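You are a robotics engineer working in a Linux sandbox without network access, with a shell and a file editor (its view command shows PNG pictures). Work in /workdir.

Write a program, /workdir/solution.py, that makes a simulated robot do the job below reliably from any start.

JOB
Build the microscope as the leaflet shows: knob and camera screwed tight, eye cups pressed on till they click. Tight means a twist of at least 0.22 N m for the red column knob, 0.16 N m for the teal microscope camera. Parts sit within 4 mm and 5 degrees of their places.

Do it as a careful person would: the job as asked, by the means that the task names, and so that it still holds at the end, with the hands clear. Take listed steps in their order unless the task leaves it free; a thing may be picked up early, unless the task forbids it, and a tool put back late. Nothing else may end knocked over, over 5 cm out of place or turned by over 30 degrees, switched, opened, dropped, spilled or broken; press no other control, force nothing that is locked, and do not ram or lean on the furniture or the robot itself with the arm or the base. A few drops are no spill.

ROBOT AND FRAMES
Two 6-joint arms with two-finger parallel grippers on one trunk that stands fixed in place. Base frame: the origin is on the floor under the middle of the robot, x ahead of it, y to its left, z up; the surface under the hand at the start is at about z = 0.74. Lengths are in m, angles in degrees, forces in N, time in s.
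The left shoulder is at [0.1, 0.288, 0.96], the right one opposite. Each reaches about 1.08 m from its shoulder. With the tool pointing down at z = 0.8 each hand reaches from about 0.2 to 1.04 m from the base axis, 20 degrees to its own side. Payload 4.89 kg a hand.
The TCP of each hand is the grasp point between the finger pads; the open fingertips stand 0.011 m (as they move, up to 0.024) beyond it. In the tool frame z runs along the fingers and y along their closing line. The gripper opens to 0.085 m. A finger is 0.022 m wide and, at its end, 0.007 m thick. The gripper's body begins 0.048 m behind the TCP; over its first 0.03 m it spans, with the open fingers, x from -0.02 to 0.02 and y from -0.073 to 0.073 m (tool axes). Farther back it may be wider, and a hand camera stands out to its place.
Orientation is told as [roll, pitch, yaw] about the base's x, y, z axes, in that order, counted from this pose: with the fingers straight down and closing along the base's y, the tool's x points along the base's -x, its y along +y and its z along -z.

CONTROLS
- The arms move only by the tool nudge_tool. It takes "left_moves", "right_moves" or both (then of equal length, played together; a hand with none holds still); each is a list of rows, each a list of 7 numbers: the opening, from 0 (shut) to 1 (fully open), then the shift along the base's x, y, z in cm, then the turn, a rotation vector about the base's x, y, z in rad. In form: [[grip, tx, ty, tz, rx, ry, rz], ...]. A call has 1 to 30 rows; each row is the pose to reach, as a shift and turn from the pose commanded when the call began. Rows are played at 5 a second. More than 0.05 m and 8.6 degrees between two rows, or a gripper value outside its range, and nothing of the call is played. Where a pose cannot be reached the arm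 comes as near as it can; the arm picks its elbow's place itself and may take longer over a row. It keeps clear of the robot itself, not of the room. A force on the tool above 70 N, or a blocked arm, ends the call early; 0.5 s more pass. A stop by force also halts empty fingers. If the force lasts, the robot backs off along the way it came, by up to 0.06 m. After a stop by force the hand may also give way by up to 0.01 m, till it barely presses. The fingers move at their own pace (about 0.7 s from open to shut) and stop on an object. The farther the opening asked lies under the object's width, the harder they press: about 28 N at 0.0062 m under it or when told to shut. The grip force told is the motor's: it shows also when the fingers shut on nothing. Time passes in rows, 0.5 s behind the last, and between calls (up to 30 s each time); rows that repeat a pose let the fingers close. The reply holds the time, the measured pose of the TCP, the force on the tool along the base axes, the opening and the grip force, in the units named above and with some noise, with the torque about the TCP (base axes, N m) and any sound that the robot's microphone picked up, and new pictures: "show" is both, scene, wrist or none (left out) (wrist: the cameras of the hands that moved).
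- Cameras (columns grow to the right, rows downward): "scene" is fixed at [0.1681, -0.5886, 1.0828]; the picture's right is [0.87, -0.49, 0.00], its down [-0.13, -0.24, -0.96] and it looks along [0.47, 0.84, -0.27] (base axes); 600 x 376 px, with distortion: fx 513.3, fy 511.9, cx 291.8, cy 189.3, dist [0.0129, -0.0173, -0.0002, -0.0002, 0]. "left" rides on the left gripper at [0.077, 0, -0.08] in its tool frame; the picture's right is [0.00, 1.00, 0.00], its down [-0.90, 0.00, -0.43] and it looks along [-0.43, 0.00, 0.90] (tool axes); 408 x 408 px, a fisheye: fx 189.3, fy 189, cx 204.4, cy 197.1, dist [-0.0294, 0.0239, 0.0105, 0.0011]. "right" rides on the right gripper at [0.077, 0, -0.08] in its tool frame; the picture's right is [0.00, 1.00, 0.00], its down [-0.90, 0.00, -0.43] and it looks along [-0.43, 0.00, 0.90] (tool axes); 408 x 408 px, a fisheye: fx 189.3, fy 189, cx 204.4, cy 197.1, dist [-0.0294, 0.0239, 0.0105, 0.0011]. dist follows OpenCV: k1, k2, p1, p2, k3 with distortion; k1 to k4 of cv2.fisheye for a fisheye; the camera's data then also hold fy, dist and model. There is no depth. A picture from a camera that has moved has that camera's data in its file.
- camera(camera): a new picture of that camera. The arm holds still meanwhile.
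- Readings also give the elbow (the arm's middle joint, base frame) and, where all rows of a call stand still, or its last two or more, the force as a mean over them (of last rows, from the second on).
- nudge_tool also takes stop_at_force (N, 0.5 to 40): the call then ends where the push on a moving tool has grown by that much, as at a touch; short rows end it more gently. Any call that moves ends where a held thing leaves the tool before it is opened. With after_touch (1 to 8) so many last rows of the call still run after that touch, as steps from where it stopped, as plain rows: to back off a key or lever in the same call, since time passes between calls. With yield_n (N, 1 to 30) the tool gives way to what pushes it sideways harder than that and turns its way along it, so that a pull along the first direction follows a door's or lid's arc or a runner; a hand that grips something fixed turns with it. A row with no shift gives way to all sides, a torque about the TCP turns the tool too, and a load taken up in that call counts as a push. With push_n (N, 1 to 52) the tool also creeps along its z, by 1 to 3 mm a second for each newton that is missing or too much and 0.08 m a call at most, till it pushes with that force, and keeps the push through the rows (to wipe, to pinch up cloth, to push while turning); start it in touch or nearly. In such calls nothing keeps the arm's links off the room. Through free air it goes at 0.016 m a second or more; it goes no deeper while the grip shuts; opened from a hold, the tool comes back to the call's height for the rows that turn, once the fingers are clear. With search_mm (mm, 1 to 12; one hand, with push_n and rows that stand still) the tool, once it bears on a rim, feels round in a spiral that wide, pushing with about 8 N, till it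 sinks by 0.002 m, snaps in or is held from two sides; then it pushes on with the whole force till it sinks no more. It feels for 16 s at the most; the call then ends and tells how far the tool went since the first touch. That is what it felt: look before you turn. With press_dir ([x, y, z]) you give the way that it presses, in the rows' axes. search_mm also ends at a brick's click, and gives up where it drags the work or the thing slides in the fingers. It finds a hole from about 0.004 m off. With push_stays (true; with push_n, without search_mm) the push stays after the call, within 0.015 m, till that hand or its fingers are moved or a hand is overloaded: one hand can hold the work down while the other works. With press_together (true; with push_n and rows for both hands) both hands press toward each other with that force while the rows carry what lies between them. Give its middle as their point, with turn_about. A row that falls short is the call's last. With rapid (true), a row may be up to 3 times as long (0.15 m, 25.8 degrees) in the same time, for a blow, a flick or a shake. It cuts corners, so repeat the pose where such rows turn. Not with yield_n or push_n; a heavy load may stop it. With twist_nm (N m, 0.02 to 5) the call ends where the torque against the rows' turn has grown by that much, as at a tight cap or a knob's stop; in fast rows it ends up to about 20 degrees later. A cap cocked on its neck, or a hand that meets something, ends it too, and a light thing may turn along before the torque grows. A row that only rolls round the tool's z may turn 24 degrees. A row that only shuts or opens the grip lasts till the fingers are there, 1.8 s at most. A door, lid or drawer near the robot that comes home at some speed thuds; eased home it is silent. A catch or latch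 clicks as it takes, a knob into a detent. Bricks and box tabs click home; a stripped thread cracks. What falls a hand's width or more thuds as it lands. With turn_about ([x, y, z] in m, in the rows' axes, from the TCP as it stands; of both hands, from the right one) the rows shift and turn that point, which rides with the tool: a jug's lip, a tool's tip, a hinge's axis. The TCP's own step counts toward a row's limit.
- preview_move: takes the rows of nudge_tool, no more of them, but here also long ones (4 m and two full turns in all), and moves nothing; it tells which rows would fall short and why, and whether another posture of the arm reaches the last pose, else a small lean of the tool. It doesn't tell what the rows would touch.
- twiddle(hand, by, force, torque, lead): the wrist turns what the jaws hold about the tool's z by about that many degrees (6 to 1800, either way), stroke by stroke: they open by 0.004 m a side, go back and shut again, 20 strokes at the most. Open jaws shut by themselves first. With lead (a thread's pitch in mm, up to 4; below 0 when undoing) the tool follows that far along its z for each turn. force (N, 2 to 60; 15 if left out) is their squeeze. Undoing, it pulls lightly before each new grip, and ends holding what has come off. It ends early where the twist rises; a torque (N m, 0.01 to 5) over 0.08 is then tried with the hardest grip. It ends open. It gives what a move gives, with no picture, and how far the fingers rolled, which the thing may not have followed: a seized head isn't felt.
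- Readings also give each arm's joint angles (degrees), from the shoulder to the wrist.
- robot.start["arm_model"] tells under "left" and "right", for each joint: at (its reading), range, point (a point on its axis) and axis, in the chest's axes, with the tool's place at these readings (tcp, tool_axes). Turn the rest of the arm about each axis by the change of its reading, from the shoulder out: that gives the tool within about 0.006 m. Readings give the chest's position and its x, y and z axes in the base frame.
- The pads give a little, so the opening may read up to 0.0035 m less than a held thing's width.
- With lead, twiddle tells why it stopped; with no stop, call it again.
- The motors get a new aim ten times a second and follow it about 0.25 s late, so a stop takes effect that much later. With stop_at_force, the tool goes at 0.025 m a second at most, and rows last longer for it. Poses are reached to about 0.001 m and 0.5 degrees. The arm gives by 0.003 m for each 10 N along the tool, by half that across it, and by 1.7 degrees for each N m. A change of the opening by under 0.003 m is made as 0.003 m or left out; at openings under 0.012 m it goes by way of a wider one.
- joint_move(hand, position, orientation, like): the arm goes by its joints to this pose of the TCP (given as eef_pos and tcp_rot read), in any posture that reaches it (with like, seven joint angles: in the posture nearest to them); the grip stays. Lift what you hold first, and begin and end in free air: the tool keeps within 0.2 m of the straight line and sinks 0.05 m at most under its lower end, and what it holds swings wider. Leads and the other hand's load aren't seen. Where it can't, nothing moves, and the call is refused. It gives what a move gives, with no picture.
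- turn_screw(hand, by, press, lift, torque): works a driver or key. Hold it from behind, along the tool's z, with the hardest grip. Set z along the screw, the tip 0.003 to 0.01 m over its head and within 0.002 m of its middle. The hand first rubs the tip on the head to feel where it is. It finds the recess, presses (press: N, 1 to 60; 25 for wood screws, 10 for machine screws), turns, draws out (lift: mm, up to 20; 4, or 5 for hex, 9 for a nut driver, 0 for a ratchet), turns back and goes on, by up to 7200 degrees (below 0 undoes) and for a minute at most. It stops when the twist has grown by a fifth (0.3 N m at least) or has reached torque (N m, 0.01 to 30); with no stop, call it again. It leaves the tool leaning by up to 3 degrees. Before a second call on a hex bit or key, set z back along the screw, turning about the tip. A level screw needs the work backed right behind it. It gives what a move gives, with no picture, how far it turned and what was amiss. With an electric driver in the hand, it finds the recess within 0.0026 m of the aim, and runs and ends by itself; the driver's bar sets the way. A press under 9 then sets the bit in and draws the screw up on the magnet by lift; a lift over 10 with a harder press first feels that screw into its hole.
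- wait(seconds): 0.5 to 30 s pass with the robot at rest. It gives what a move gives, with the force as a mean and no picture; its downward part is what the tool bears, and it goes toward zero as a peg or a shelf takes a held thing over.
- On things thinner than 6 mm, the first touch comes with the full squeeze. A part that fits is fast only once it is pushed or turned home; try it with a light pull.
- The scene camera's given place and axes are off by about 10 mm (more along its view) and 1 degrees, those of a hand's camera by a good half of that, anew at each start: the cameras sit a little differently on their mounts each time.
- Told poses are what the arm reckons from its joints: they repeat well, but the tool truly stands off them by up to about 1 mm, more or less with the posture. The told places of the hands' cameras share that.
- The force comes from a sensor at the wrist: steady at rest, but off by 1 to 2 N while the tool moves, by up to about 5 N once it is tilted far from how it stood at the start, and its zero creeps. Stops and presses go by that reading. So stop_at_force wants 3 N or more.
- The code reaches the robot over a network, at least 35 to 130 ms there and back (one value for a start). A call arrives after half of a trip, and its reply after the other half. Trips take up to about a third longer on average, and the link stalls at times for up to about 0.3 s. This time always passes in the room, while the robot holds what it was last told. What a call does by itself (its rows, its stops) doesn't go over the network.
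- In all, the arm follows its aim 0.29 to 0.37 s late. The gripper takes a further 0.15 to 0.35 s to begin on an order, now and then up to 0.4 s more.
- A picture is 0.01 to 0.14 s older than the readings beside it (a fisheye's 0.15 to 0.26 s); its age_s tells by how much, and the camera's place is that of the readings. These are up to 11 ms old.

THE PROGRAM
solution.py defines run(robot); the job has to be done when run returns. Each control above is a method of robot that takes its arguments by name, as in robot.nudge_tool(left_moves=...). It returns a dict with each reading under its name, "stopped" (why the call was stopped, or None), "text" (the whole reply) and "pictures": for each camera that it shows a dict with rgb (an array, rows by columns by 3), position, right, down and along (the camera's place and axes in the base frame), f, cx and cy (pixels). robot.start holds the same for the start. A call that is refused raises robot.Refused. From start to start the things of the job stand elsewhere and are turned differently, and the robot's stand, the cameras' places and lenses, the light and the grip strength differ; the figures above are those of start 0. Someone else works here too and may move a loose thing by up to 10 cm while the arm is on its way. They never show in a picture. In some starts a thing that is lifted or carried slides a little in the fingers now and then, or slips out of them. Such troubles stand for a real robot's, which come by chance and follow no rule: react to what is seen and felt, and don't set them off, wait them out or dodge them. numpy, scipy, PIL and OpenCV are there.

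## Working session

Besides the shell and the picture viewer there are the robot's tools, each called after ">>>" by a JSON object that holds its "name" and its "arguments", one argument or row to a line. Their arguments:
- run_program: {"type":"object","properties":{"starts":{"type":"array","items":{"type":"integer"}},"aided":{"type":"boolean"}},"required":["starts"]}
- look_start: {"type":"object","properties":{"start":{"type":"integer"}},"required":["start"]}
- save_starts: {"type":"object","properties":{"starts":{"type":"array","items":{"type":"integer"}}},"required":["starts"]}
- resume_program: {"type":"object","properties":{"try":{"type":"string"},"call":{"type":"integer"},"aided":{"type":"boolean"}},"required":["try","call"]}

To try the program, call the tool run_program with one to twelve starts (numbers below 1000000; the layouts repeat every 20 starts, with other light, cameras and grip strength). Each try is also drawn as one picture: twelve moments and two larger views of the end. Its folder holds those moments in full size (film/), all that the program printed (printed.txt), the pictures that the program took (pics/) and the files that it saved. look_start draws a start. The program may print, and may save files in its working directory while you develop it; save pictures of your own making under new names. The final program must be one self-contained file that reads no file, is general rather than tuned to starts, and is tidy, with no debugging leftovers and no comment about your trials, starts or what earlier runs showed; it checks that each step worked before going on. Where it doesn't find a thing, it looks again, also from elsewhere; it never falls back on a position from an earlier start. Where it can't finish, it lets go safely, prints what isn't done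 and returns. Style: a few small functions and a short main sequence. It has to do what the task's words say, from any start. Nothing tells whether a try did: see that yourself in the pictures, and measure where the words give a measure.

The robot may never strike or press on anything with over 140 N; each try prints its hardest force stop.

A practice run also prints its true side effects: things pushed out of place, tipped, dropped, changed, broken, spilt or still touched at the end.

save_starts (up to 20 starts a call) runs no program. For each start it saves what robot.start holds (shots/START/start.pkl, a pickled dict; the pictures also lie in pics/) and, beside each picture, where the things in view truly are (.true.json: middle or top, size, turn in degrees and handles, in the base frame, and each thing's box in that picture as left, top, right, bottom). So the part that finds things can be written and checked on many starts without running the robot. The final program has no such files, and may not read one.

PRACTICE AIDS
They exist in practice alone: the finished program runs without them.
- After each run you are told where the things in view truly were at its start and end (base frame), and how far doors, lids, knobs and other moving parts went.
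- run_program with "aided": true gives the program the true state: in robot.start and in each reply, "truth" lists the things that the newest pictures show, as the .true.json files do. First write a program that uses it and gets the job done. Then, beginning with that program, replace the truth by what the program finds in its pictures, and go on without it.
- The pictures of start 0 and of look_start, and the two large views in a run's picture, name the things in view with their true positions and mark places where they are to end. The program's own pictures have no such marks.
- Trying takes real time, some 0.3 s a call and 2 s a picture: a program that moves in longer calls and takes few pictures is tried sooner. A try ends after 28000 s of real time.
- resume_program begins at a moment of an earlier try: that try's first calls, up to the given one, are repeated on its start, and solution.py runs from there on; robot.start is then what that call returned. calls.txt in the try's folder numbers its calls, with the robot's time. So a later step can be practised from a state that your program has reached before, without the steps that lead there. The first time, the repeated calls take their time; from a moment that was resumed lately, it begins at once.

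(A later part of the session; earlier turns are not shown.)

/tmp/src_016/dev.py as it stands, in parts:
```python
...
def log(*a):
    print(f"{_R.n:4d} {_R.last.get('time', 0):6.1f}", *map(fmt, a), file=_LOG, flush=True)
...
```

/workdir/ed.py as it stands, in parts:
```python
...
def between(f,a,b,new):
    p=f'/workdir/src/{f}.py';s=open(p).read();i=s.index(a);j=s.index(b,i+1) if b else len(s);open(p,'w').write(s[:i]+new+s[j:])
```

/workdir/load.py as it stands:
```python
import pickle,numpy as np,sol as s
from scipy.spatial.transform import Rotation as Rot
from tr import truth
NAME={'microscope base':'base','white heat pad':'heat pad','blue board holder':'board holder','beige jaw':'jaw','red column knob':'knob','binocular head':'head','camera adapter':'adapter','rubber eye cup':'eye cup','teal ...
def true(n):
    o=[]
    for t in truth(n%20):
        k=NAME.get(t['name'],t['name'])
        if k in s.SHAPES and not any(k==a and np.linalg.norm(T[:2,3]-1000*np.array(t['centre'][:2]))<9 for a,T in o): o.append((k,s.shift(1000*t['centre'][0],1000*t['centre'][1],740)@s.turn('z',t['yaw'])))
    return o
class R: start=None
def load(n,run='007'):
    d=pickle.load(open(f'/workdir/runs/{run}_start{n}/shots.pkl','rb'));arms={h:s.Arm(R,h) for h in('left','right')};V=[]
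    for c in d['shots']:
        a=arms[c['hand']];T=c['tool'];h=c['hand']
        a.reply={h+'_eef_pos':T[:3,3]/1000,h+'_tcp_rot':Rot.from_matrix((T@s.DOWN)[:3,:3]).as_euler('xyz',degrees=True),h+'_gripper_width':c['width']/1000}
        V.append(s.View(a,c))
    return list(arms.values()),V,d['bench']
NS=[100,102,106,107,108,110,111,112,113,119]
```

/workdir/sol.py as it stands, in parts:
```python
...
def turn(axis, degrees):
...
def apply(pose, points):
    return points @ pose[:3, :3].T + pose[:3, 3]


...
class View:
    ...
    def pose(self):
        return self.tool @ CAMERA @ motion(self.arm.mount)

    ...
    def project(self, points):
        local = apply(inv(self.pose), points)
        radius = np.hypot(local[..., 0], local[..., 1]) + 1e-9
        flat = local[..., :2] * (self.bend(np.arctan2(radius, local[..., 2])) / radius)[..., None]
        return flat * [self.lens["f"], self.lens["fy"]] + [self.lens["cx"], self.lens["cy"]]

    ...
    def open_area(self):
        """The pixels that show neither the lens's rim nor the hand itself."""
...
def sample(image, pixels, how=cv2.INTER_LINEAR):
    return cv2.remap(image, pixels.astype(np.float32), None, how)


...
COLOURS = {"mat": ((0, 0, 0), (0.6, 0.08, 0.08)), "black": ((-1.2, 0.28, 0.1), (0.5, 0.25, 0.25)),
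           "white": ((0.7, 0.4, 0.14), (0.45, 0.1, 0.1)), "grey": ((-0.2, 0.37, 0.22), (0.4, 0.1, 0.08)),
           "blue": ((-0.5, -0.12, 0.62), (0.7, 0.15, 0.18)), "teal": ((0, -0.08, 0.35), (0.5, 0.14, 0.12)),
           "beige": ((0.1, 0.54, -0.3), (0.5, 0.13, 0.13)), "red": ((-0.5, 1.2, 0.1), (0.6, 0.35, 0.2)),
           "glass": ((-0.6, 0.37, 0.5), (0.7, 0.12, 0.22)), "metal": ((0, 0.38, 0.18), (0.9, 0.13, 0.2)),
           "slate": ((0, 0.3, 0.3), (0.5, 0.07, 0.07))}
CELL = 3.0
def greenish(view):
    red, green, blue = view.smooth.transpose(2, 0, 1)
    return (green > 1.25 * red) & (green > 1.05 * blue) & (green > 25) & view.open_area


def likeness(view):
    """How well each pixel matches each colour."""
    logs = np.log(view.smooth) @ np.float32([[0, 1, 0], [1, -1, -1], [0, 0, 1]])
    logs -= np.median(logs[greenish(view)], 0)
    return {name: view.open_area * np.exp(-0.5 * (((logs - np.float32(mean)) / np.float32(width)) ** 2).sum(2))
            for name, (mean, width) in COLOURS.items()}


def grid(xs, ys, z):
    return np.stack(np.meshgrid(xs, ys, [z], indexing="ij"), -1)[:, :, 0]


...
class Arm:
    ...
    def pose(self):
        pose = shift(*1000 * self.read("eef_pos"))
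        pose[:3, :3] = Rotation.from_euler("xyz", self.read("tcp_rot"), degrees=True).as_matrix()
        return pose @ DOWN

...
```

```bash
cd /workdir && cat src/dev.py src/d_main.py src/d_drop.py mk.py st.py sh.sh ed.py
```

```text
import pickle, time, traceback, base64, os
_LOG = open("log.txt", "w")
_SNAPS = []
class Counting:
    def __init__(self, robot, n=0):
        self._r, self.n, self.start, self.Refused, self.last = robot, n, robot.start, robot.Refused, robot.start
    def __getattr__(self, k):
        f = getattr(self._r, k)
        def call(**a):
            self.n += 1
            r = f(**a)
            if "time" in r: self.last = r
            if r.get("sound") or r.get("sounds"): log("SOUND", r.get("sound"), r.get("sounds"))
            return r
        return call
_R = None
def fmt(a):
    if isinstance(a, np.ndarray):
        if a.shape == (4, 4): a = difference(SAME, a)
        return "[" + " ".join(f"{v:.2f}" for v in a.ravel()) + "]"
    return f"{a:.2f}" if isinstance(a, (float, np.floating)) else str(a)
def log(*a):
    print(f"{_R.n:4d} {_R.last.get('time', 0):6.1f}", *map(fmt, a), file=_LOG, flush=True)
def feel(arm):
    return np.r_[arm.read("ft_force"), arm.read("torque")]
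def heard(arm):
    L = [l for l in arm.reply["text"].splitlines() if not l.startswith(("left_", "right_", "chest", "time", "left joints", "right joints"))]
    return " | ".join(l[:110] for l in L).replace("the force on the tool changed by as much as was asked; the commanded pose now ","F")
def state(world):
    T = world.things
    return dict(bench=world.bench, room=[(t.name, t.pose, [tuple(p) for p in t.shape]) for t in world.room],
                things=[(t.name, t.pose) for t in T], built=[T.index(t) for t in world.built],
                missing=[i for i, t in enumerate(T) if t.missing], grasps=[(a.grasp and tuple(a.grasp), a.source) for a in world.arms],
                builder=world.arms.index(world.builder),
                arms=[(a.mount, a.opening, T.index(a.load) if a.load else None, a.hold) for a in world.arms])
def restore(robot, s):
    w = World.__new__(World)
    w.confirmed, w.tried = set(), []
    w.robot, w.arms, w.views, w.bench = robot, [Arm(robot, "left"), Arm(robot, "right")], [], s["bench"]
    w.room = [Thing(n, p, [Prism(*q) for q in sh]) for n, p, sh in s["room"]]
    w.things = [Thing(n, p) for n, p in s["things"]]
    for i in s.get("missing", ()): w.things[i].missing = True
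    for a, (g, source) in zip(w.arms, s.get("grasps", ())): a.grasp, a.source = g and Grasp(*g), source
    w.built, w.builder = [w.things[i] for i in s["built"]], w.arms[s["builder"]]
    for a, t in zip(w.arms, s["arms"]):
        a.mount, a.opening, load, a.hold = t[0], *t[-3:]
        a.load = None if load is None else w.things[load]
    return w
def snap(world, view, tag):
    _SNAPS.append(dict(tag=tag, n=_R.n, picture=view.lens, hand=view.arm.name, tool=view.tool, width=view.width,
                       state=state(world), truth=_R.last.get("truth")))
def checkpoint(world, tag):
    pickle.dump(state(world), open(f"state_{_R.n}.pkl", "wb"))
    log("CHECKPOINT", tag)
def dev_run(robot, body, resume=None):
    global _R
    resume = min(resume, key=lambda r: abs(r[0] - robot.start["time"]))[1:] if resume and robot.start["time"] > 0 else None
    _R = Counting(robot, resume[0] if resume else 0)
    world = restore(_R, pickle.loads(base64.b64decode(resume[1]))) if resume else None
    try:
        body(_R, world)
    except Exception:
        log(traceback.format_exc())
        print(traceback.format_exc()[-500:])
    pickle.dump(_SNAPS, open("snaps.pkl", "wb"))
    print("calls", _R.n, "cpu", round(time.process_time()))
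def body(robot, world):
    if world is None:
        world = World(robot)
        survey(world)
        pickle.dump([dict(v.lens, hand=v.arm.name, tool=v.tool, width=v.width) for v in world.views], open("views.pkl", "wb"))
    for step in STEPS[len(world.built) - 1:LAST]:
        build(world, step)
    checkpoint(world, "end")
    if LAST == 17:
        clear_off(world)
def run(robot):
    dev_run(robot, body, RESUME)
def truth_of(name):
    return [(e["centre"], e.get("tilt")) for e in (_SNAPS[-1]["truth"] or []) if name.split()[-1] in e["name"] and name.split()[0] in e["name"]]
def body(robot, world):
    if world is None:
        world = World(robot)
        survey(world)
        pickle.dump([dict(v.lens, hand=v.arm.name, tool=v.tool, width=v.width) for v in world.views], open("views.pkl", "wb"))
    rng = np.random.default_rng(int(world.built[0].pose[0, 3] * 7))
    seats = {"base": world.built[0].pose}
    for step in STEPS:
        seats[step.part] = seats[step.host] @ step.seat
    for name in rng.permutation(["knob", "eye cup", "eyepiece", "adapter", "camera", "jaw", "long spacer", "short spacer", "zoom body", "head", "focus arm"])[:9]:
        step = [s for s in STEPS if s.part == name][0]
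        world.confirmed, world.tried = set(), []
        checkpoint(world, "==== drop " + name)
        part = max(world.named(name), key=lambda t: t.pose[0, 3]) if name != "eye cup" else min(world.named(name), key=lambda t: abs(t.pose[0, 3] - world.bench[0, 3] - 180))
        try:
            tidy(world, step, seats[name])
            hold = holds(world, part, part.pose, LIFT)[0]
            arm = hold.arm
            take(world, Plan(0, arm, hold.grasp, part, hold.pose, None, True))
            slide(arm, LIFT @ arm.pose)
            inward = max(0, 130 - apply(inv(world.bench), arm.pose[:3, 3])[0])
            for tilt in (55, -55, 40, -40, 0):
                goal = shift(inward, 0, 35) @ arm.pose @ turn("y", tilt)
                if arm.reaches(arm.posture(goal)) and world.clearance(arm, [goal]).min() > 5:
                    break
            world.go(arm, goal)
            arm.load = None
            part.pose, part.missing = shift(*(arm.pose @ arm.hold)[:2, 3], TABLE), True
            grip(arm, 85)
            log("dropped", name, tilt)
        except (Trouble, Defeat, IndexError) as trouble:
            log("NO DROP", trouble)
            continue
        for attempt in range(7):
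            try:
                checkpoint(world, "== " + name)
                tidy(world, step, seats[name])
                log("TRUTH", truth_of(name), "belief", apply(part.pose, (part.points.max(0) + part.points.min(0)) / 2), slant(part.pose))
                plan = make_plan(world, part, seats[name], step.depth + HOVER, name in THREADS)
                plan = plan if plan.arm else plan_clearing(world, part, seats[name], step.depth + HOVER, name in THREADS)
                if not plan.arm:
                    log("NO PLAN"); break
                log("plan", plan.cost, plan.arm.name, plan.part.name, difference(DOWN, plan.grasp.tool), plan.grasp.width, "FERRY" * plan.ferry, slant(plan.source), slant(plan.target), "lean", 180 - slant(plan.source @ plan.grasp.tool), 180 - slant(plan.target @ plan.grasp.tool))
                world.tried += [(plan.arm, pose @ plan.grasp.tool) for pose in (plan.source, plan.target)]
                if plan.ferry:
                    carry_out(world, step, plan, None)
                elif slant(part.pose) < 5:
                    log("UPRIGHT"); break
                else:
                    take(world, plan)
                    slide(plan.arm, LIFT @ plan.arm.pose)
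                    set_down(world, plan.arm, plan.arm.source)
                    log("DIRECT"); break
            except Trouble as trouble:
                log("TROUBLE", trouble)
            except Defeat as trouble:
                log("DEFEAT", trouble); break
    checkpoint(world, "end")
def run(robot):
    dev_run(robot, body, RESUME)
"""python mk.py [last|final] [rundir:call ...] [main=file]"""
import sys,base64,re,os
M=sorted(f[:-3] for f in os.listdir('/workdir/src') if re.match(r'm\d.*\.py$',f))
M.sort(key=lambda m:m.split('_')[0])
src=''.join(open(f'/workdir/src/{m}.py').read() for m in M)
a=[x for x in sys.argv[1:] if '=' not in x];kw=dict(x.split('=') for x in sys.argv[1:] if '=' in x)
clean=''.join(l for l in src.splitlines(True) if not l.rstrip().endswith('#D'))
open('/workdir/sol.py','w').write(clean)
if a and a[0]=='final':
    open('/workdir/solution.py','w').write(clean);sys.exit()
last=int(a[0]) if a else 17
res=[]
for x in a[1:]:
    run,call=x.split(':')
    t=[float(l.split()[1]) for l in open(f'/workdir/runs/{run}/log.txt') if l.split()[:1]==[call] and 'CHECKPOINT' in l][0]
    res.append((t,int(call),base64.b64encode(open(f'/workdir/runs/{run}/state_{call}.pkl','rb').read())))
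open('/workdir/solution.py','w').write(src+open('/workdir/src/dev.py').read()+f'LAST={last}\nRESUME={res!r}\n'+open(f"/workdir/src/{kw.get('main','d_main')}.py").read())
"""helpers: world from a snap or a state file"""
import pickle,numpy as np,sys
import sol as S
from sol import *
from scipy.spatial.transform import Rotation as Rot
np.set_printoptions(precision=2,suppress=True,linewidth=170)
class R: start={}
def setpose(a,T,width=85):
    h=a.name;a.reply=dict(a.reply);a.reply.update({h+'_eef_pos':T[:3,3]/1000,h+'_tcp_rot':Rot.from_matrix((T@DOWN)[:3,:3]).as_euler('xyz',degrees=True),h+'_gripper_width':width/1000})
def restore(s):
    w=World.__new__(World);w.confirmed=set();w.tried=[];w.robot,w.arms,w.views,w.bench=R,[Arm(R,'left'),Arm(R,'right')],[],s['bench']
    w.room=[Thing(n,p,[Prism(*q) for q in sh]) for n,p,sh in s['room']]
    w.things=[Thing(n,p) for n,p in s['things']];w.built,w.builder=[w.things[i] for i in s['built']],w.arms[s['builder']]
    for a,t in zip(w.arms,s['arms']):
        a.mount,a.opening,load,a.hold=t[0],*t[-3:];a.load=None if load is None else w.things[load]
        setpose(a,a.pose_of([30*a.side,270,440,0,0,0]))
    return w
def snaps(run):return pickle.load(open(f'/workdir/runs/{run}/snaps.pkl','rb'))
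def at(s):
    w=restore(s['state']);a=w.arms[s['hand']=='right'];setpose(a,s['tool'],s['width']);return w,a,View(a,s['picture'])
def crop(v,P,size=110,out=420,things=(),others=()):
    """perspective view at point P, with edges of things"""
    T=v.pose;z=P-T[:3,3];d=norm(z);z=z/d;x=np.cross(T[:3,1],z);x/=norm(x);y=np.cross(z,x)
    u=(np.arange(out)-out/2+.5)*size/out;G=P+u[None,:,None]*x+u[:,None,None]*y
    im=sample(v.rgb,v.project(G),cv2.INTER_CUBIC);im=(255*(im/255.)**.7).astype(np.uint8)
    for t in things:
        pts,_=edges(t.shape,apply(inv(t.pose),T[:3,3]),1.5);W=apply(t.pose,pts);seen=np.ones(len(W),bool)
        for o in {t,*others}:seen&=~hidden(o,T[:3,3],W,-.4)
        Q=W[seen]-T[:3,3];Q=np.c_[Q@x,Q@y]/(Q@z)[:,None]*d*out/size+out/2-.5
        for q in Q:cv2.circle(im,(int(round(q[0])),int(round(q[1]))),0,(255,255,0),1)
    return im
def sheet(ims,cols,path='/workdir/v/a.png'):
    ims=list(ims)+[0*ims[0]]*(-len(ims)%cols)
    cv2.imwrite(path,np.vstack([np.hstack(ims[i:i+cols]) for i in range(0,len(ims),cols)])[:,:,::-1])
grep -v "found\|rival\|adjust\|CHECKPOINT == \|hole" runs/$1/log.txt | sed 's/-0\.00/0/g; s/0\.00/0/g; s/\.00//g' | cut -c1-${2:-170}
def sub(f,old,new,count=1):
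    p=f'/workdir/src/{f}.py';s=open(p).read();assert old in s,(f,old);open(p,'w').write(s.replace(old,new) if count==0 else s.replace(old,new,count))
def between(f,a,b,new):
    p=f'/workdir/src/{f}.py';s=open(p).read();i=s.index(a);j=s.index(b,i+1) if b else len(s);open(p,'w').write(s[:i]+new+s[j:])
```

```bash
cd /workdir && cat t_find.py t_fall.py t_why.py t_v.py; ls runs | tail -30; ls runs/017_start109 | head -40
```

```text
"""survey finder on saved views: python t_find.py RUN..."""
import st,pickle,sys,time,glob
from sol import *
from load import true
def views_of(run):
    f=min(glob.glob(f'runs/{run}/state_*.pkl'),key=lambda f:int(f.split('_')[-1][:-4]));w=st.restore(pickle.load(open(f,'rb')));V=[]
    for c in pickle.load(open(f'runs/{run}/views.pkl','rb')):
        a=w.arms[c['hand']=='right'];st.setpose(a,c['tool'],c['width']);V.append(View(a,c))
    return w,V
if __name__=='__main__':
  for run in sys.argv[1:]:
    w,V=views_of(run);t=time.time();V=V[:14]
    C=Chart(V,w.bench,w.bench[:3,3],1100);F=w.things[:2];out=[]
    for k in SEARCH_ORDER:
        m,P=C.find(k,F);F=F+[Thing(k,P)]
        d=min((difference(P,q.pose) for q in w.named(k)),key=lambda d:norm(d[:2]));p=period_of(k,SAME)
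        out.append(f'{k[:4]} {m*100:.0f}'+(f' !!{norm(d[:2]):.0f}/{d[5]:.0f}' if norm(d[:2])>3 or p>15 and abs((d[5]+p/2)%p-p/2)>8 else ''))
    print(run,'|'.join(out),round(time.time()-t),flush=True)
"""python t_fall.py SEED LAYOUT...: plan chains for fallen parts"""
import st,pickle,time,sys
from sol import *
from t_plan import W,host_of
rng=np.random.default_rng(int(sys.argv[1]))
for n in map(int,sys.argv[2:]):
    w=st.restore(W[n]);out=[]
    for step in STEPS:
        k=step.part;T=host_of(w,step).pose@step.seat
        c=[p for p in w.named(k) if p not in w.built]
        if not c:
            p=Thing(k,T);w.things.append(p);w.built.append(p);continue
        p=c[0];home=p.pose
        R=rests(k)[1:]+([shift(z=16.5)@turn('x',180)] if k=='knob' else [])
        for j,rest in enumerate(R):
            if k in('heat pad','board holder','ring light') or (k in('head','zoom body','focus arm') and rng.random()<.6):continue
            for _ in range(50):
                p.pose=shift(*home[:2,3]+rng.normal(0,25,2),TABLE)@turn('z',rng.uniform(0,360))@rest
                if w.gap(at_height(apply(p.pose,p.points),0),[p,w.room[0]])>3:break
            t=time.time();o=f'{k[:7]}[{slant(rest):.0f}]';keep={q:q.pose for q in w.things}
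            for i in range(4):
                pl=make_plan(w,p,T,step.depth+HOVER,k in THREADS)
                if not pl.arm:pl=plan_clearing(w,p,T,step.depth+HOVER,k in THREADS)
                if not pl.arm:o+=' ####';break
                o+=f' {"C" if pl.part is not p else "F"*pl.ferry}{pl.cost:.0f}'
                if not pl.ferry:break
                pl.part.pose=pl.target
            for q in keep:q.pose=keep[q]
            print(n,o,f'({time.time()-t:.0f}s)',flush=True)
        p.pose=T;w.built.append(p)
    print(n,' | '.join(out),flush=True)
"""python t_why.py LAYOUT PART: what blocks each grasp at the source"""
import st,pickle,sys
from sol import *
from t_plan import W,host_of
w=st.restore(W[int(sys.argv[1])])
for step in STEPS:
    T=host_of(w,step).pose@step.seat;c=[p for p in w.named(step.part) if p not in w.built]
    if step.part.startswith(sys.argv[2]):break
    p=c[0] if c else Thing(step.part,T);p.pose=T;w.built.append(p)
p=c[0];print(apply(inv(w.bench),p.pose[:3,3]),difference(w.bench,p.pose)[5],difference(SAME,w.bench),len(holds(w,p,T,shift(z=step.depth+HOVER))))
out=[]
for a in w.arms:
  for g in grasps(p.name,False):
    for P in twins(p.name,p.pose):
        if strain(a,P,g,LIFT)<np.inf:
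            tool=P@g.tool;B=np.vstack([a.body(t,g.ajar) for t in (tool,tool@shift(z=-BACK),LIFT@tool)]);n=len(B)//3
            d=min(((D:=distance(t.shape,apply(inv(t.pose),B[:,:3]))-B[:,3]).min(),t.name,int(D.argmin()%n),int(D.argmin()//n),B[D.argmin(),3]) for t in w.things+w.room[1:] if t is not p)
            out.append((round(d[0],1),*d[1:],a.name,g.tilt,g.width,a.posture(tool).round()))
for o in sorted(out,key=lambda o:-o[0])[:6]:print(*o)
from st import *
run=sys.argv[1];ims=[]
for a in sys.argv[2:]:
    n,name,*sz=a.split(':');sz=float(sz[0]) if sz else 110
    for s in snaps(run):
        if s['n']==int(n):
            w,arm,v=at(s)
            t=arm.load if name=='load' else min(w.named(name.replace('_',' ')),key=lambda t:norm(t.pose[:3,3]-arm.pose[:3,3]))
            P=apply(t.pose,t.points.mean(0))
            ims+=[crop(v,P,sz,300),crop(v,P,sz,300,[t])]
            print(n,s['tag'],[(e['name'],e['centre'],e.get('tilt')) for e in s['truth'] or [] if name.split('_')[-1] in e['name']])
sheet(ims,4)
008_start112
008_start113
009_start100
009_start101
009_start103
009_start111
010_start100
010_start101
010_start111
011_start111
012_start101
012_start111
013_start111
014_start101
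014_start102
014_start104
014_start112
015_start104
016_start102
016_start104
016_start105
016_start109
016_start114
016_start115
016_start116
016_start117
017_start104
017_start109
017_start115
017_start116
calls.txt
film
film.png
log.txt
pics
printed.txt
solution.py
state_105.pkl
state_113.pkl
state_184.pkl
state_192.pkl
state_35.pkl
state_43.pkl
state_74.pkl
state_88.pkl
state_96.pkl
views.pkl
```

```bash
cd /workdir && export OMP_NUM_THREADS=1 OPENBLAS_NUM_THREADS=1 && python -c "
import cv2,numpy as np,time
print(cv2.__version__)
im=(np.random.rand(408,408,12)*255).astype(np.uint8);px=(np.random.rand(228,362,2)*400).astype(np.float32)
t=time.time();o=cv2.remap(im,px,None,cv2.INTER_LINEAR);print(o.shape,time.time()-t)
print(np.abs(o[...,7].astype(int)-cv2.remap(np.ascontiguousarray(im[...,7]),px,None,cv2.INTER_LINEAR)).max())
" && python mk.py 17 && time python t_find.py 016_start102 016_start115 016_start116 017_start109; sh sh.sh 017_start109 200 | tail -40
```

```text
4.12.0
(228, 362, 12) 0.004666805267333984
0
016_start102 base 43|heat 80|focu 59|ring 65|zoom 53|head 36|boar 71|knob 74|came 58|jaw 69|jaw 56|long 57|eyep 45|eyep 39|shor 53|adap 48|eye  42|eye  40 15
016_start115 base 40|heat 73|focu 55|ring 53|zoom 45|head 28|boar 65|knob 81|came 42|jaw 58|jaw 52|long 53|eyep 33|eyep 33|shor 45|adap 43|eye  36|eye  35 16
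016_start116 base 45|heat 69|focu 59|ring 60|zoom 61|head 41|boar 71|knob 80|came 54|jaw 56|jaw 48|long 54|eyep 48|eyep 39|shor 62|adap 46|eye  46|eye  35 !!186/-0 16
017_start109 base 41|heat 86|focu 60|ring 62|zoom 61|head 41|boar 68|knob 84|came 57|jaw 64|jaw 63|long 62|eyep 49|eyep 46|shor 57|adap 54|eye  46|eye  45 17
  69  223.4 hold 0.72 222.45 [-0.68 0.72] loose 0.78 242.26 [-0.01 0.67 -0.46 0.19 0.90 0.05] 56 
  71  228.3 lowered [0.14 -0.60 0.09 -0.20 -0.12 -0.06] [0.20 -0.20 -3 0.01 0.03 0.01]
  74  232.0 set down 0.84 False [0.29 1.50 0 0 0 -0.03]
  74  232.0 TRUTH [([0.716, 0.121, 0.773], 68)] belief [715.93 120.64 772.22] 68.64
  74  232.0 plan 3.66 left zoom body [-6.96 0 72.75 0 -30 0] 56  68.64 0 lean 38.72 30
  77  242.1 before grasp 0.81 [0.35 0.59 0 0 0 0.18]
  80  249.6 gripped None 56 [28.40] [-0.60 -0.50 -0.80 0.05 -0.05 0.02] [-0.65 -0.12 -0.53 -0.12 0.06 -0.20]
  83  253.4 hold 0.63 247.29 [-0.11 0.03] loose 0.67 260.46 [0.12 0.15 -0.33 0.63 -0.22 0.01] 56 
  85  258.3 lowered [-0.40 -0.55 0.33 0.09 0.24 0.11] [-0.70 -1 -4.20 0.15 -0.15 0.03]
  88  261.9 set down 0.74 False [-1.65 0.47 0 0 0 0.07]
  88  261.9 DIRECT
  88  261.9 CHECKPOINT ==== drop jaw
  90  266.8 before grasp 0.72 [-0.10 0.28 0 0 0 0.13]
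  93  273.9 gripped None 16 [28.80] [-0.40 -0.40 -0.40 0.03 -0.09 0.01] [-0.02 0.44 -0.65 -0.20 0.40 -0.43]
  96  280.8 dropped jaw 40
 105  302.0 again jaw [0.63 0.30 0.48 0.21] [443.42 513.93 740] 0 [-9.44 -0.11 0 0 0 88.74]
 105  302.0 TRUTH [([0.4, 0.588, 0.752], 0), ([0.443, 0.514, 0.752], 0)] belief [443.42 513.93 752.40] 0
 105  302.0 plan 0.05 left jaw [0 0 38.45 0 0 90] 16  0 0 lean 0 0
 105  302.0 UPRIGHT
 105  302.0 CHECKPOINT ==== drop eyepiece
 107  312.3 before grasp 0.52 [0.38 0.57 0 0 0 0]
 110  319.6 gripped None 30.10 [29] [-0.30 -0.20 -0.30 0.02 0.01 0.02] [0.43 -0.14 -0.59 0 0.14 0.11]
 113  326.6 HEARD heard: thud [-37.36 514.43 -40.45 -54.75 -6.44 -4.46]
 113  326.6 dropped eyepiece -55
 122  347.8 again eyepiece [0.12 0.17 0.17] [506.15 -108.93 754.74] 89.56 [-94.61 92.77 14.74 14.23 94.27 -59.96]
 131  371.1 again eyepiece [0.14 0.13 0.10] [689.46 76 740] 0 [88.70 277.70 0 0 0 0]
 140  398.4 again eyepiece [0.11 0.13 0.31] [746.53 132.20 788.54] 179.56 [145.78 333.90 48.54 0.01 179.57 -0.16]
 149  426.2 again eyepiece [0.15 0.12 0.22] [756.14 -26.14 788.71] 177.47 [155.39 175.56 48.71 0.24 -177.68 1.59]
 175  493.4 again eyepiece [0.14 0.13 0.21] [756.03 -30.75 788.38] 175.71 [155.27 170.95 48.38 0.09 175.72 0.47]
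 184  532.8 again eyepiece [0.12 0.13 0.23] [755.30 -31.85 788.48] 174.67 [154.55 169.85 48.48 0.32 174.94 2.66]
 184  532.8 CHECKPOINT ==== drop adapter
 186  555.2 before grasp 0.76 [0.26 -0.51 0 0 0 0.01]
 189  563.0 gripped None 29.10 [28.60] [-0.40 0.10 0.40 -0.01 -0.04 0.02] [-0.13 -0.07 0.68 0.05 0.09 0.01]
 192  569.9 dropped adapter -55
 201  590.3 again adapter [0.20 0.48 0.32] [504.28 -108.17 754.79] 89.83 [-6.04 -116.82 14.79 -0.11 97.77 -69.27]
 201  590.3 MISSING long spacer 0.14
 201  590.3 MISSING eyepiece 0.01
 210  614.3 again long spacer [0.69 0.38 0.28] [389.18 109.41 740] 0 [-7.18 8.88 0 0 0 -23.01]
 219  637.5 again eyepiece [0.13 0.04 0.10] [687.15 -47.36 740] 0 [86.40 154.34 0 0 0 0]
 228  660.2 again eyepiece [0.14 0.25 0.18] [761.30 -47.68 754.90] 89.39 [160.55 154.02 14.90 -80.31 46.52 46.77]
real	1m4.773s
user	1m0.496s
sys	0m4.236s
```

```bash
cd /workdir && cp -r src /tmp/src_017 && python - <<'E'
from ed import *
between('m2c_find','def likeness(view):','def grid(','''def likeness(view):
    """How well each pixel matches each colour, from 0 to 255; a last channel marks the pixels that count."""
    logs = np.log(view.smooth) @ np.float32([[0, 1, 0], [1, -1, -1], [0, 0, 1]])
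    logs -= np.median(logs[greenish(view)], 0)
    maps = [np.exp(-0.5 * (((logs - np.float32(mean)) / np.float32(width)) ** 2).sum(2)) for mean, width in COLOURS.values()]
    maps += [maps[0] ** 3, view.open_area]
    return np.uint8(255.4 * np.dstack(maps[1:]) * view.open_area[..., None])


''')
between('m2c_find','        self.weights = [np.float32((400','    def guesses','''        self.weights = [np.float32((400 / norm(self.places - view.pose[:3, 3], axis=2)) ** 3) for view in views]
        self.layers = {}

    def layer(self, z):
        """For each colour, for "solid" and for the "mat" behind: the log of its chance at this height, in 80ths."""
        if z not in self.layers:
            total = sum(weight[..., None] * sample(maps, view.project(self.places + [0, 0, z]))
                        for view, maps, weight in zip(self.views, self.maps, self.weights))
            *colours, mat = np.moveaxis(total[..., :-1] / (total[..., -1:] + 5), 2, 0)
            mat = np.where(self.on_bench, np.cbrt(mat), 0.5)
            chances = dict(zip([*COLOURS, "solid"], [mat, *colours, 1 - mat]))
            self.layers[z] = {name: np.pad(np.uint8(80 * np.log(1 + 20 * chance)), 100) for name, chance in chances.items()}
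        return self.layers[z]

    def match(self, probes, yaw):
        """How well the probes match at each place, from 0 to 1."""
        (rows, columns), score = self.cells.shape[:2], 0
        for colour, points in probes.items():
            steps, total = np.rint(apply(turn("z", yaw), points) / CELL).astype(int) + 100, np.zeros((rows, columns), np.uint16)
            for (i, j, _), z in zip(steps, np.rint(points[:, 2] / 4)):
                total += self.layer(4 * z)[colour][i:i + rows, j:j + columns]
            score += total / np.float32(80 * len(points))
        return np.exp(score / len(probes)) / 20

''')
E
export OMP_NUM_THREADS=1 OPENBLAS_NUM_THREADS=1; python mk.py 17 && /usr/bin/time -f %M python t_find.py 016_start102 016_start115 016_start116 017_start109
```

```text
bash: /usr/bin/time: No such file or directory
```

```bash
cd /workdir && export OMP_NUM_THREADS=1 OPENBLAS_NUM_THREADS=1; echo "  import resource;print(resource.getrusage(0).ru_maxrss//1024,'MB')" >> t_find.py; python t_find.py 016_start102 016_start115 016_start116 017_start109
```

```text
016_start102 base 43|heat 80|focu 59|ring 64|zoom 53|head 35|boar 70|knob 74|came 58|jaw 69|jaw 56|long 57|eyep 45|eyep 39|shor 53|adap 48|eye  41|eye  39 11
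016_start115 base 40|heat 73|focu 55|ring 53|zoom 45|head 21|boar 65|knob 81|came 42|jaw 58|jaw 53|long 52|eyep 33|eyep 33|shor 45|adap 43|eye  36|eye  35 12
016_start116 base 45|heat 69|focu 59|ring 60|zoom 61|head 41|boar 71|knob 79|came 54|jaw 56|jaw 48|long 53|eyep 47|eyep 39|shor 62|adap 45|eye  46|eye  35 !!186/-0 11
017_start109 base 41|heat 86|focu 60|ring 62|zoom 61|head 41|boar 68|knob 84|came 57|jaw 64|jaw 63|long 61|eyep 48|eyep 45|shor 56|adap 54|eye  45|eye  44 11
361 MB
```

```bash
cd /workdir && sed -n 110,125p runs/017_start109/calls.txt | cut -c1-200; ls runs/017_start109/pics | sed -n 1,200p | tr '\n' ' '; cat runs/017_start109/pics/$(ls runs/017_start109/pics | grep json | tail -1); for r in runs/01[4-7]*; do echo $r $(grep -c again $r/log.txt) $(ls $r | grep -c "snaps\|views"); done
```

```text
110 319.6 s nudge_tool
111 321.2 s nudge_tool
112 324.6 s nudge_tool
113 326.6 s nudge_tool
114 330.4 s nudge_tool
115 330.5 s camera
116 334.7 s nudge_tool
117 334.8 s camera
118 338.4 s nudge_tool
119 338.5 s camera
120 345.4 s nudge_tool
121 347.8 s nudge_tool
122 347.9 s camera
123 354.5 s nudge_tool
124 354.6 s camera
125 358.8 s nudge_tool
000_left.json 000_left.png 000_right.json 000_right.png 000_scene.json 000_scene.png 004_right.json 004_right.png 006_right.json 006_right.png 009_right.json 009_right.png 012_right.json 012_right.png 014_right.json 014_right.png 017_right.json 017_right.png 021_left.json 021_left.png 023_left.json 023_left.png 026_left.json 026_left.png 028_left.json 028_left.png 031_left.json 031_left.png 033_left.json 033_left.png 036_left.json 036_left.png 038_left.json 038_left.png 041_left.json 041_left.png 045_left.json 045_left.png 048_left.json 048_left.png 058_left.json 058_left.png 061_left.json 061_left.png 063_left.json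 063_left.png 067_left.json 067_left.png 070_left.json 070_left.png 072_left.json 072_left.png 074_left.json 074_left.png 078_left.json 078_left.png 081_left.json 081_left.png 088_left.json 088_left.png 093_left.json 093_left.png 097_left.json 097_left.png 103_left.json 103_left.png 109_left.json 109_left.png 111_left.json 111_left.png 120_left.json 120_left.png 123_left.json 123_left.png 125_left.json 125_left.png 128_left.json 128_left.png 131_left.json 131_left.png 140_right.json 140_right.png 142_right.json 142_right.png 144_right.json 144_right.png 147_right.json 147_right.png 150_right.json 150_right.png 152_right.json 152_right.png 154_right.json 154_right.png 158_right.json 158_right.png 160_right.json 160_right.png 162_right.json 162_right.png 165_right.json 165_right.png 168_right.json 168_right.png 170_left.json 170_left.png 173_left.json 173_left.png 175_left.json 175_left.png 178_left.json 178_left.png 182_right.json 182_right.png 184_right.json 184_right.png 186_right.json 186_right.png 188_right.json 188_right.png 190_right.json 190_right.png 193_right.json 193_right.png 196_left.json 196_left.png 198_left.json 198_left.png 200_left.json 200_left.png 202_left.json 202_left.png 205_left.json 205_left.png 207_left.json 207_left.png 210_left.json 210_left.png 212_left.json 212_left.png 214_left.json 214_left.png 217_left.json 217_left.png 220_left.json 220_left.png 228_left.json 228_left.png 230_left.json 230_left.png 232_left.json 232_left.png 236_left.json 236_left.png 238_left.json 238_left.png 240_left.json 240_left.png 242_left.json 242_left.png 245_left.json 245_left.png 248_right.json 248_right.png 250_right.json 250_right.png 252_right.json 252_right.png 255_right.json 255_right.png 257_right.json 257_right.png 259_right.json 259_right.png 261_right.json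 261_right.png 265_right.json 265_right.png 268_left.json 268_left.png 270_left.json 270_left.png 272_left.json 272_left.png 275_left.json 275_left.png {"position": [0.7949, 0.0706, 1.034], "right": [0.9264, -0.3763, -0.0064], "down": [-0.3017, -0.7525, 0.5854], "along": [-0.2252, -0.5404, -0.8107], "f": 189.3, "cx": 204.4, "cy": 197.1, "fy": 189.0, "dist": [-0.0294, 0.0239, 0.0105, 0.0011], "model": "fisheye", "age_s": 0.237}runs/014_start101 6 2
runs/014_start102 9 2
runs/014_start104 1 2
runs/014_start112 1 2
runs/015_start104 0 1
runs/016_start102 3 2
runs/016_start104 0 2
runs/016_start105 1 2
runs/016_start109 2 2
runs/016_start114 3 2
runs/016_start115 5 2
runs/016_start116 1 2
runs/016_start117 7 2
runs/017_start104 10 2
runs/017_start109 13 1
runs/017_start115 21 1
runs/017_start116 24 2
```

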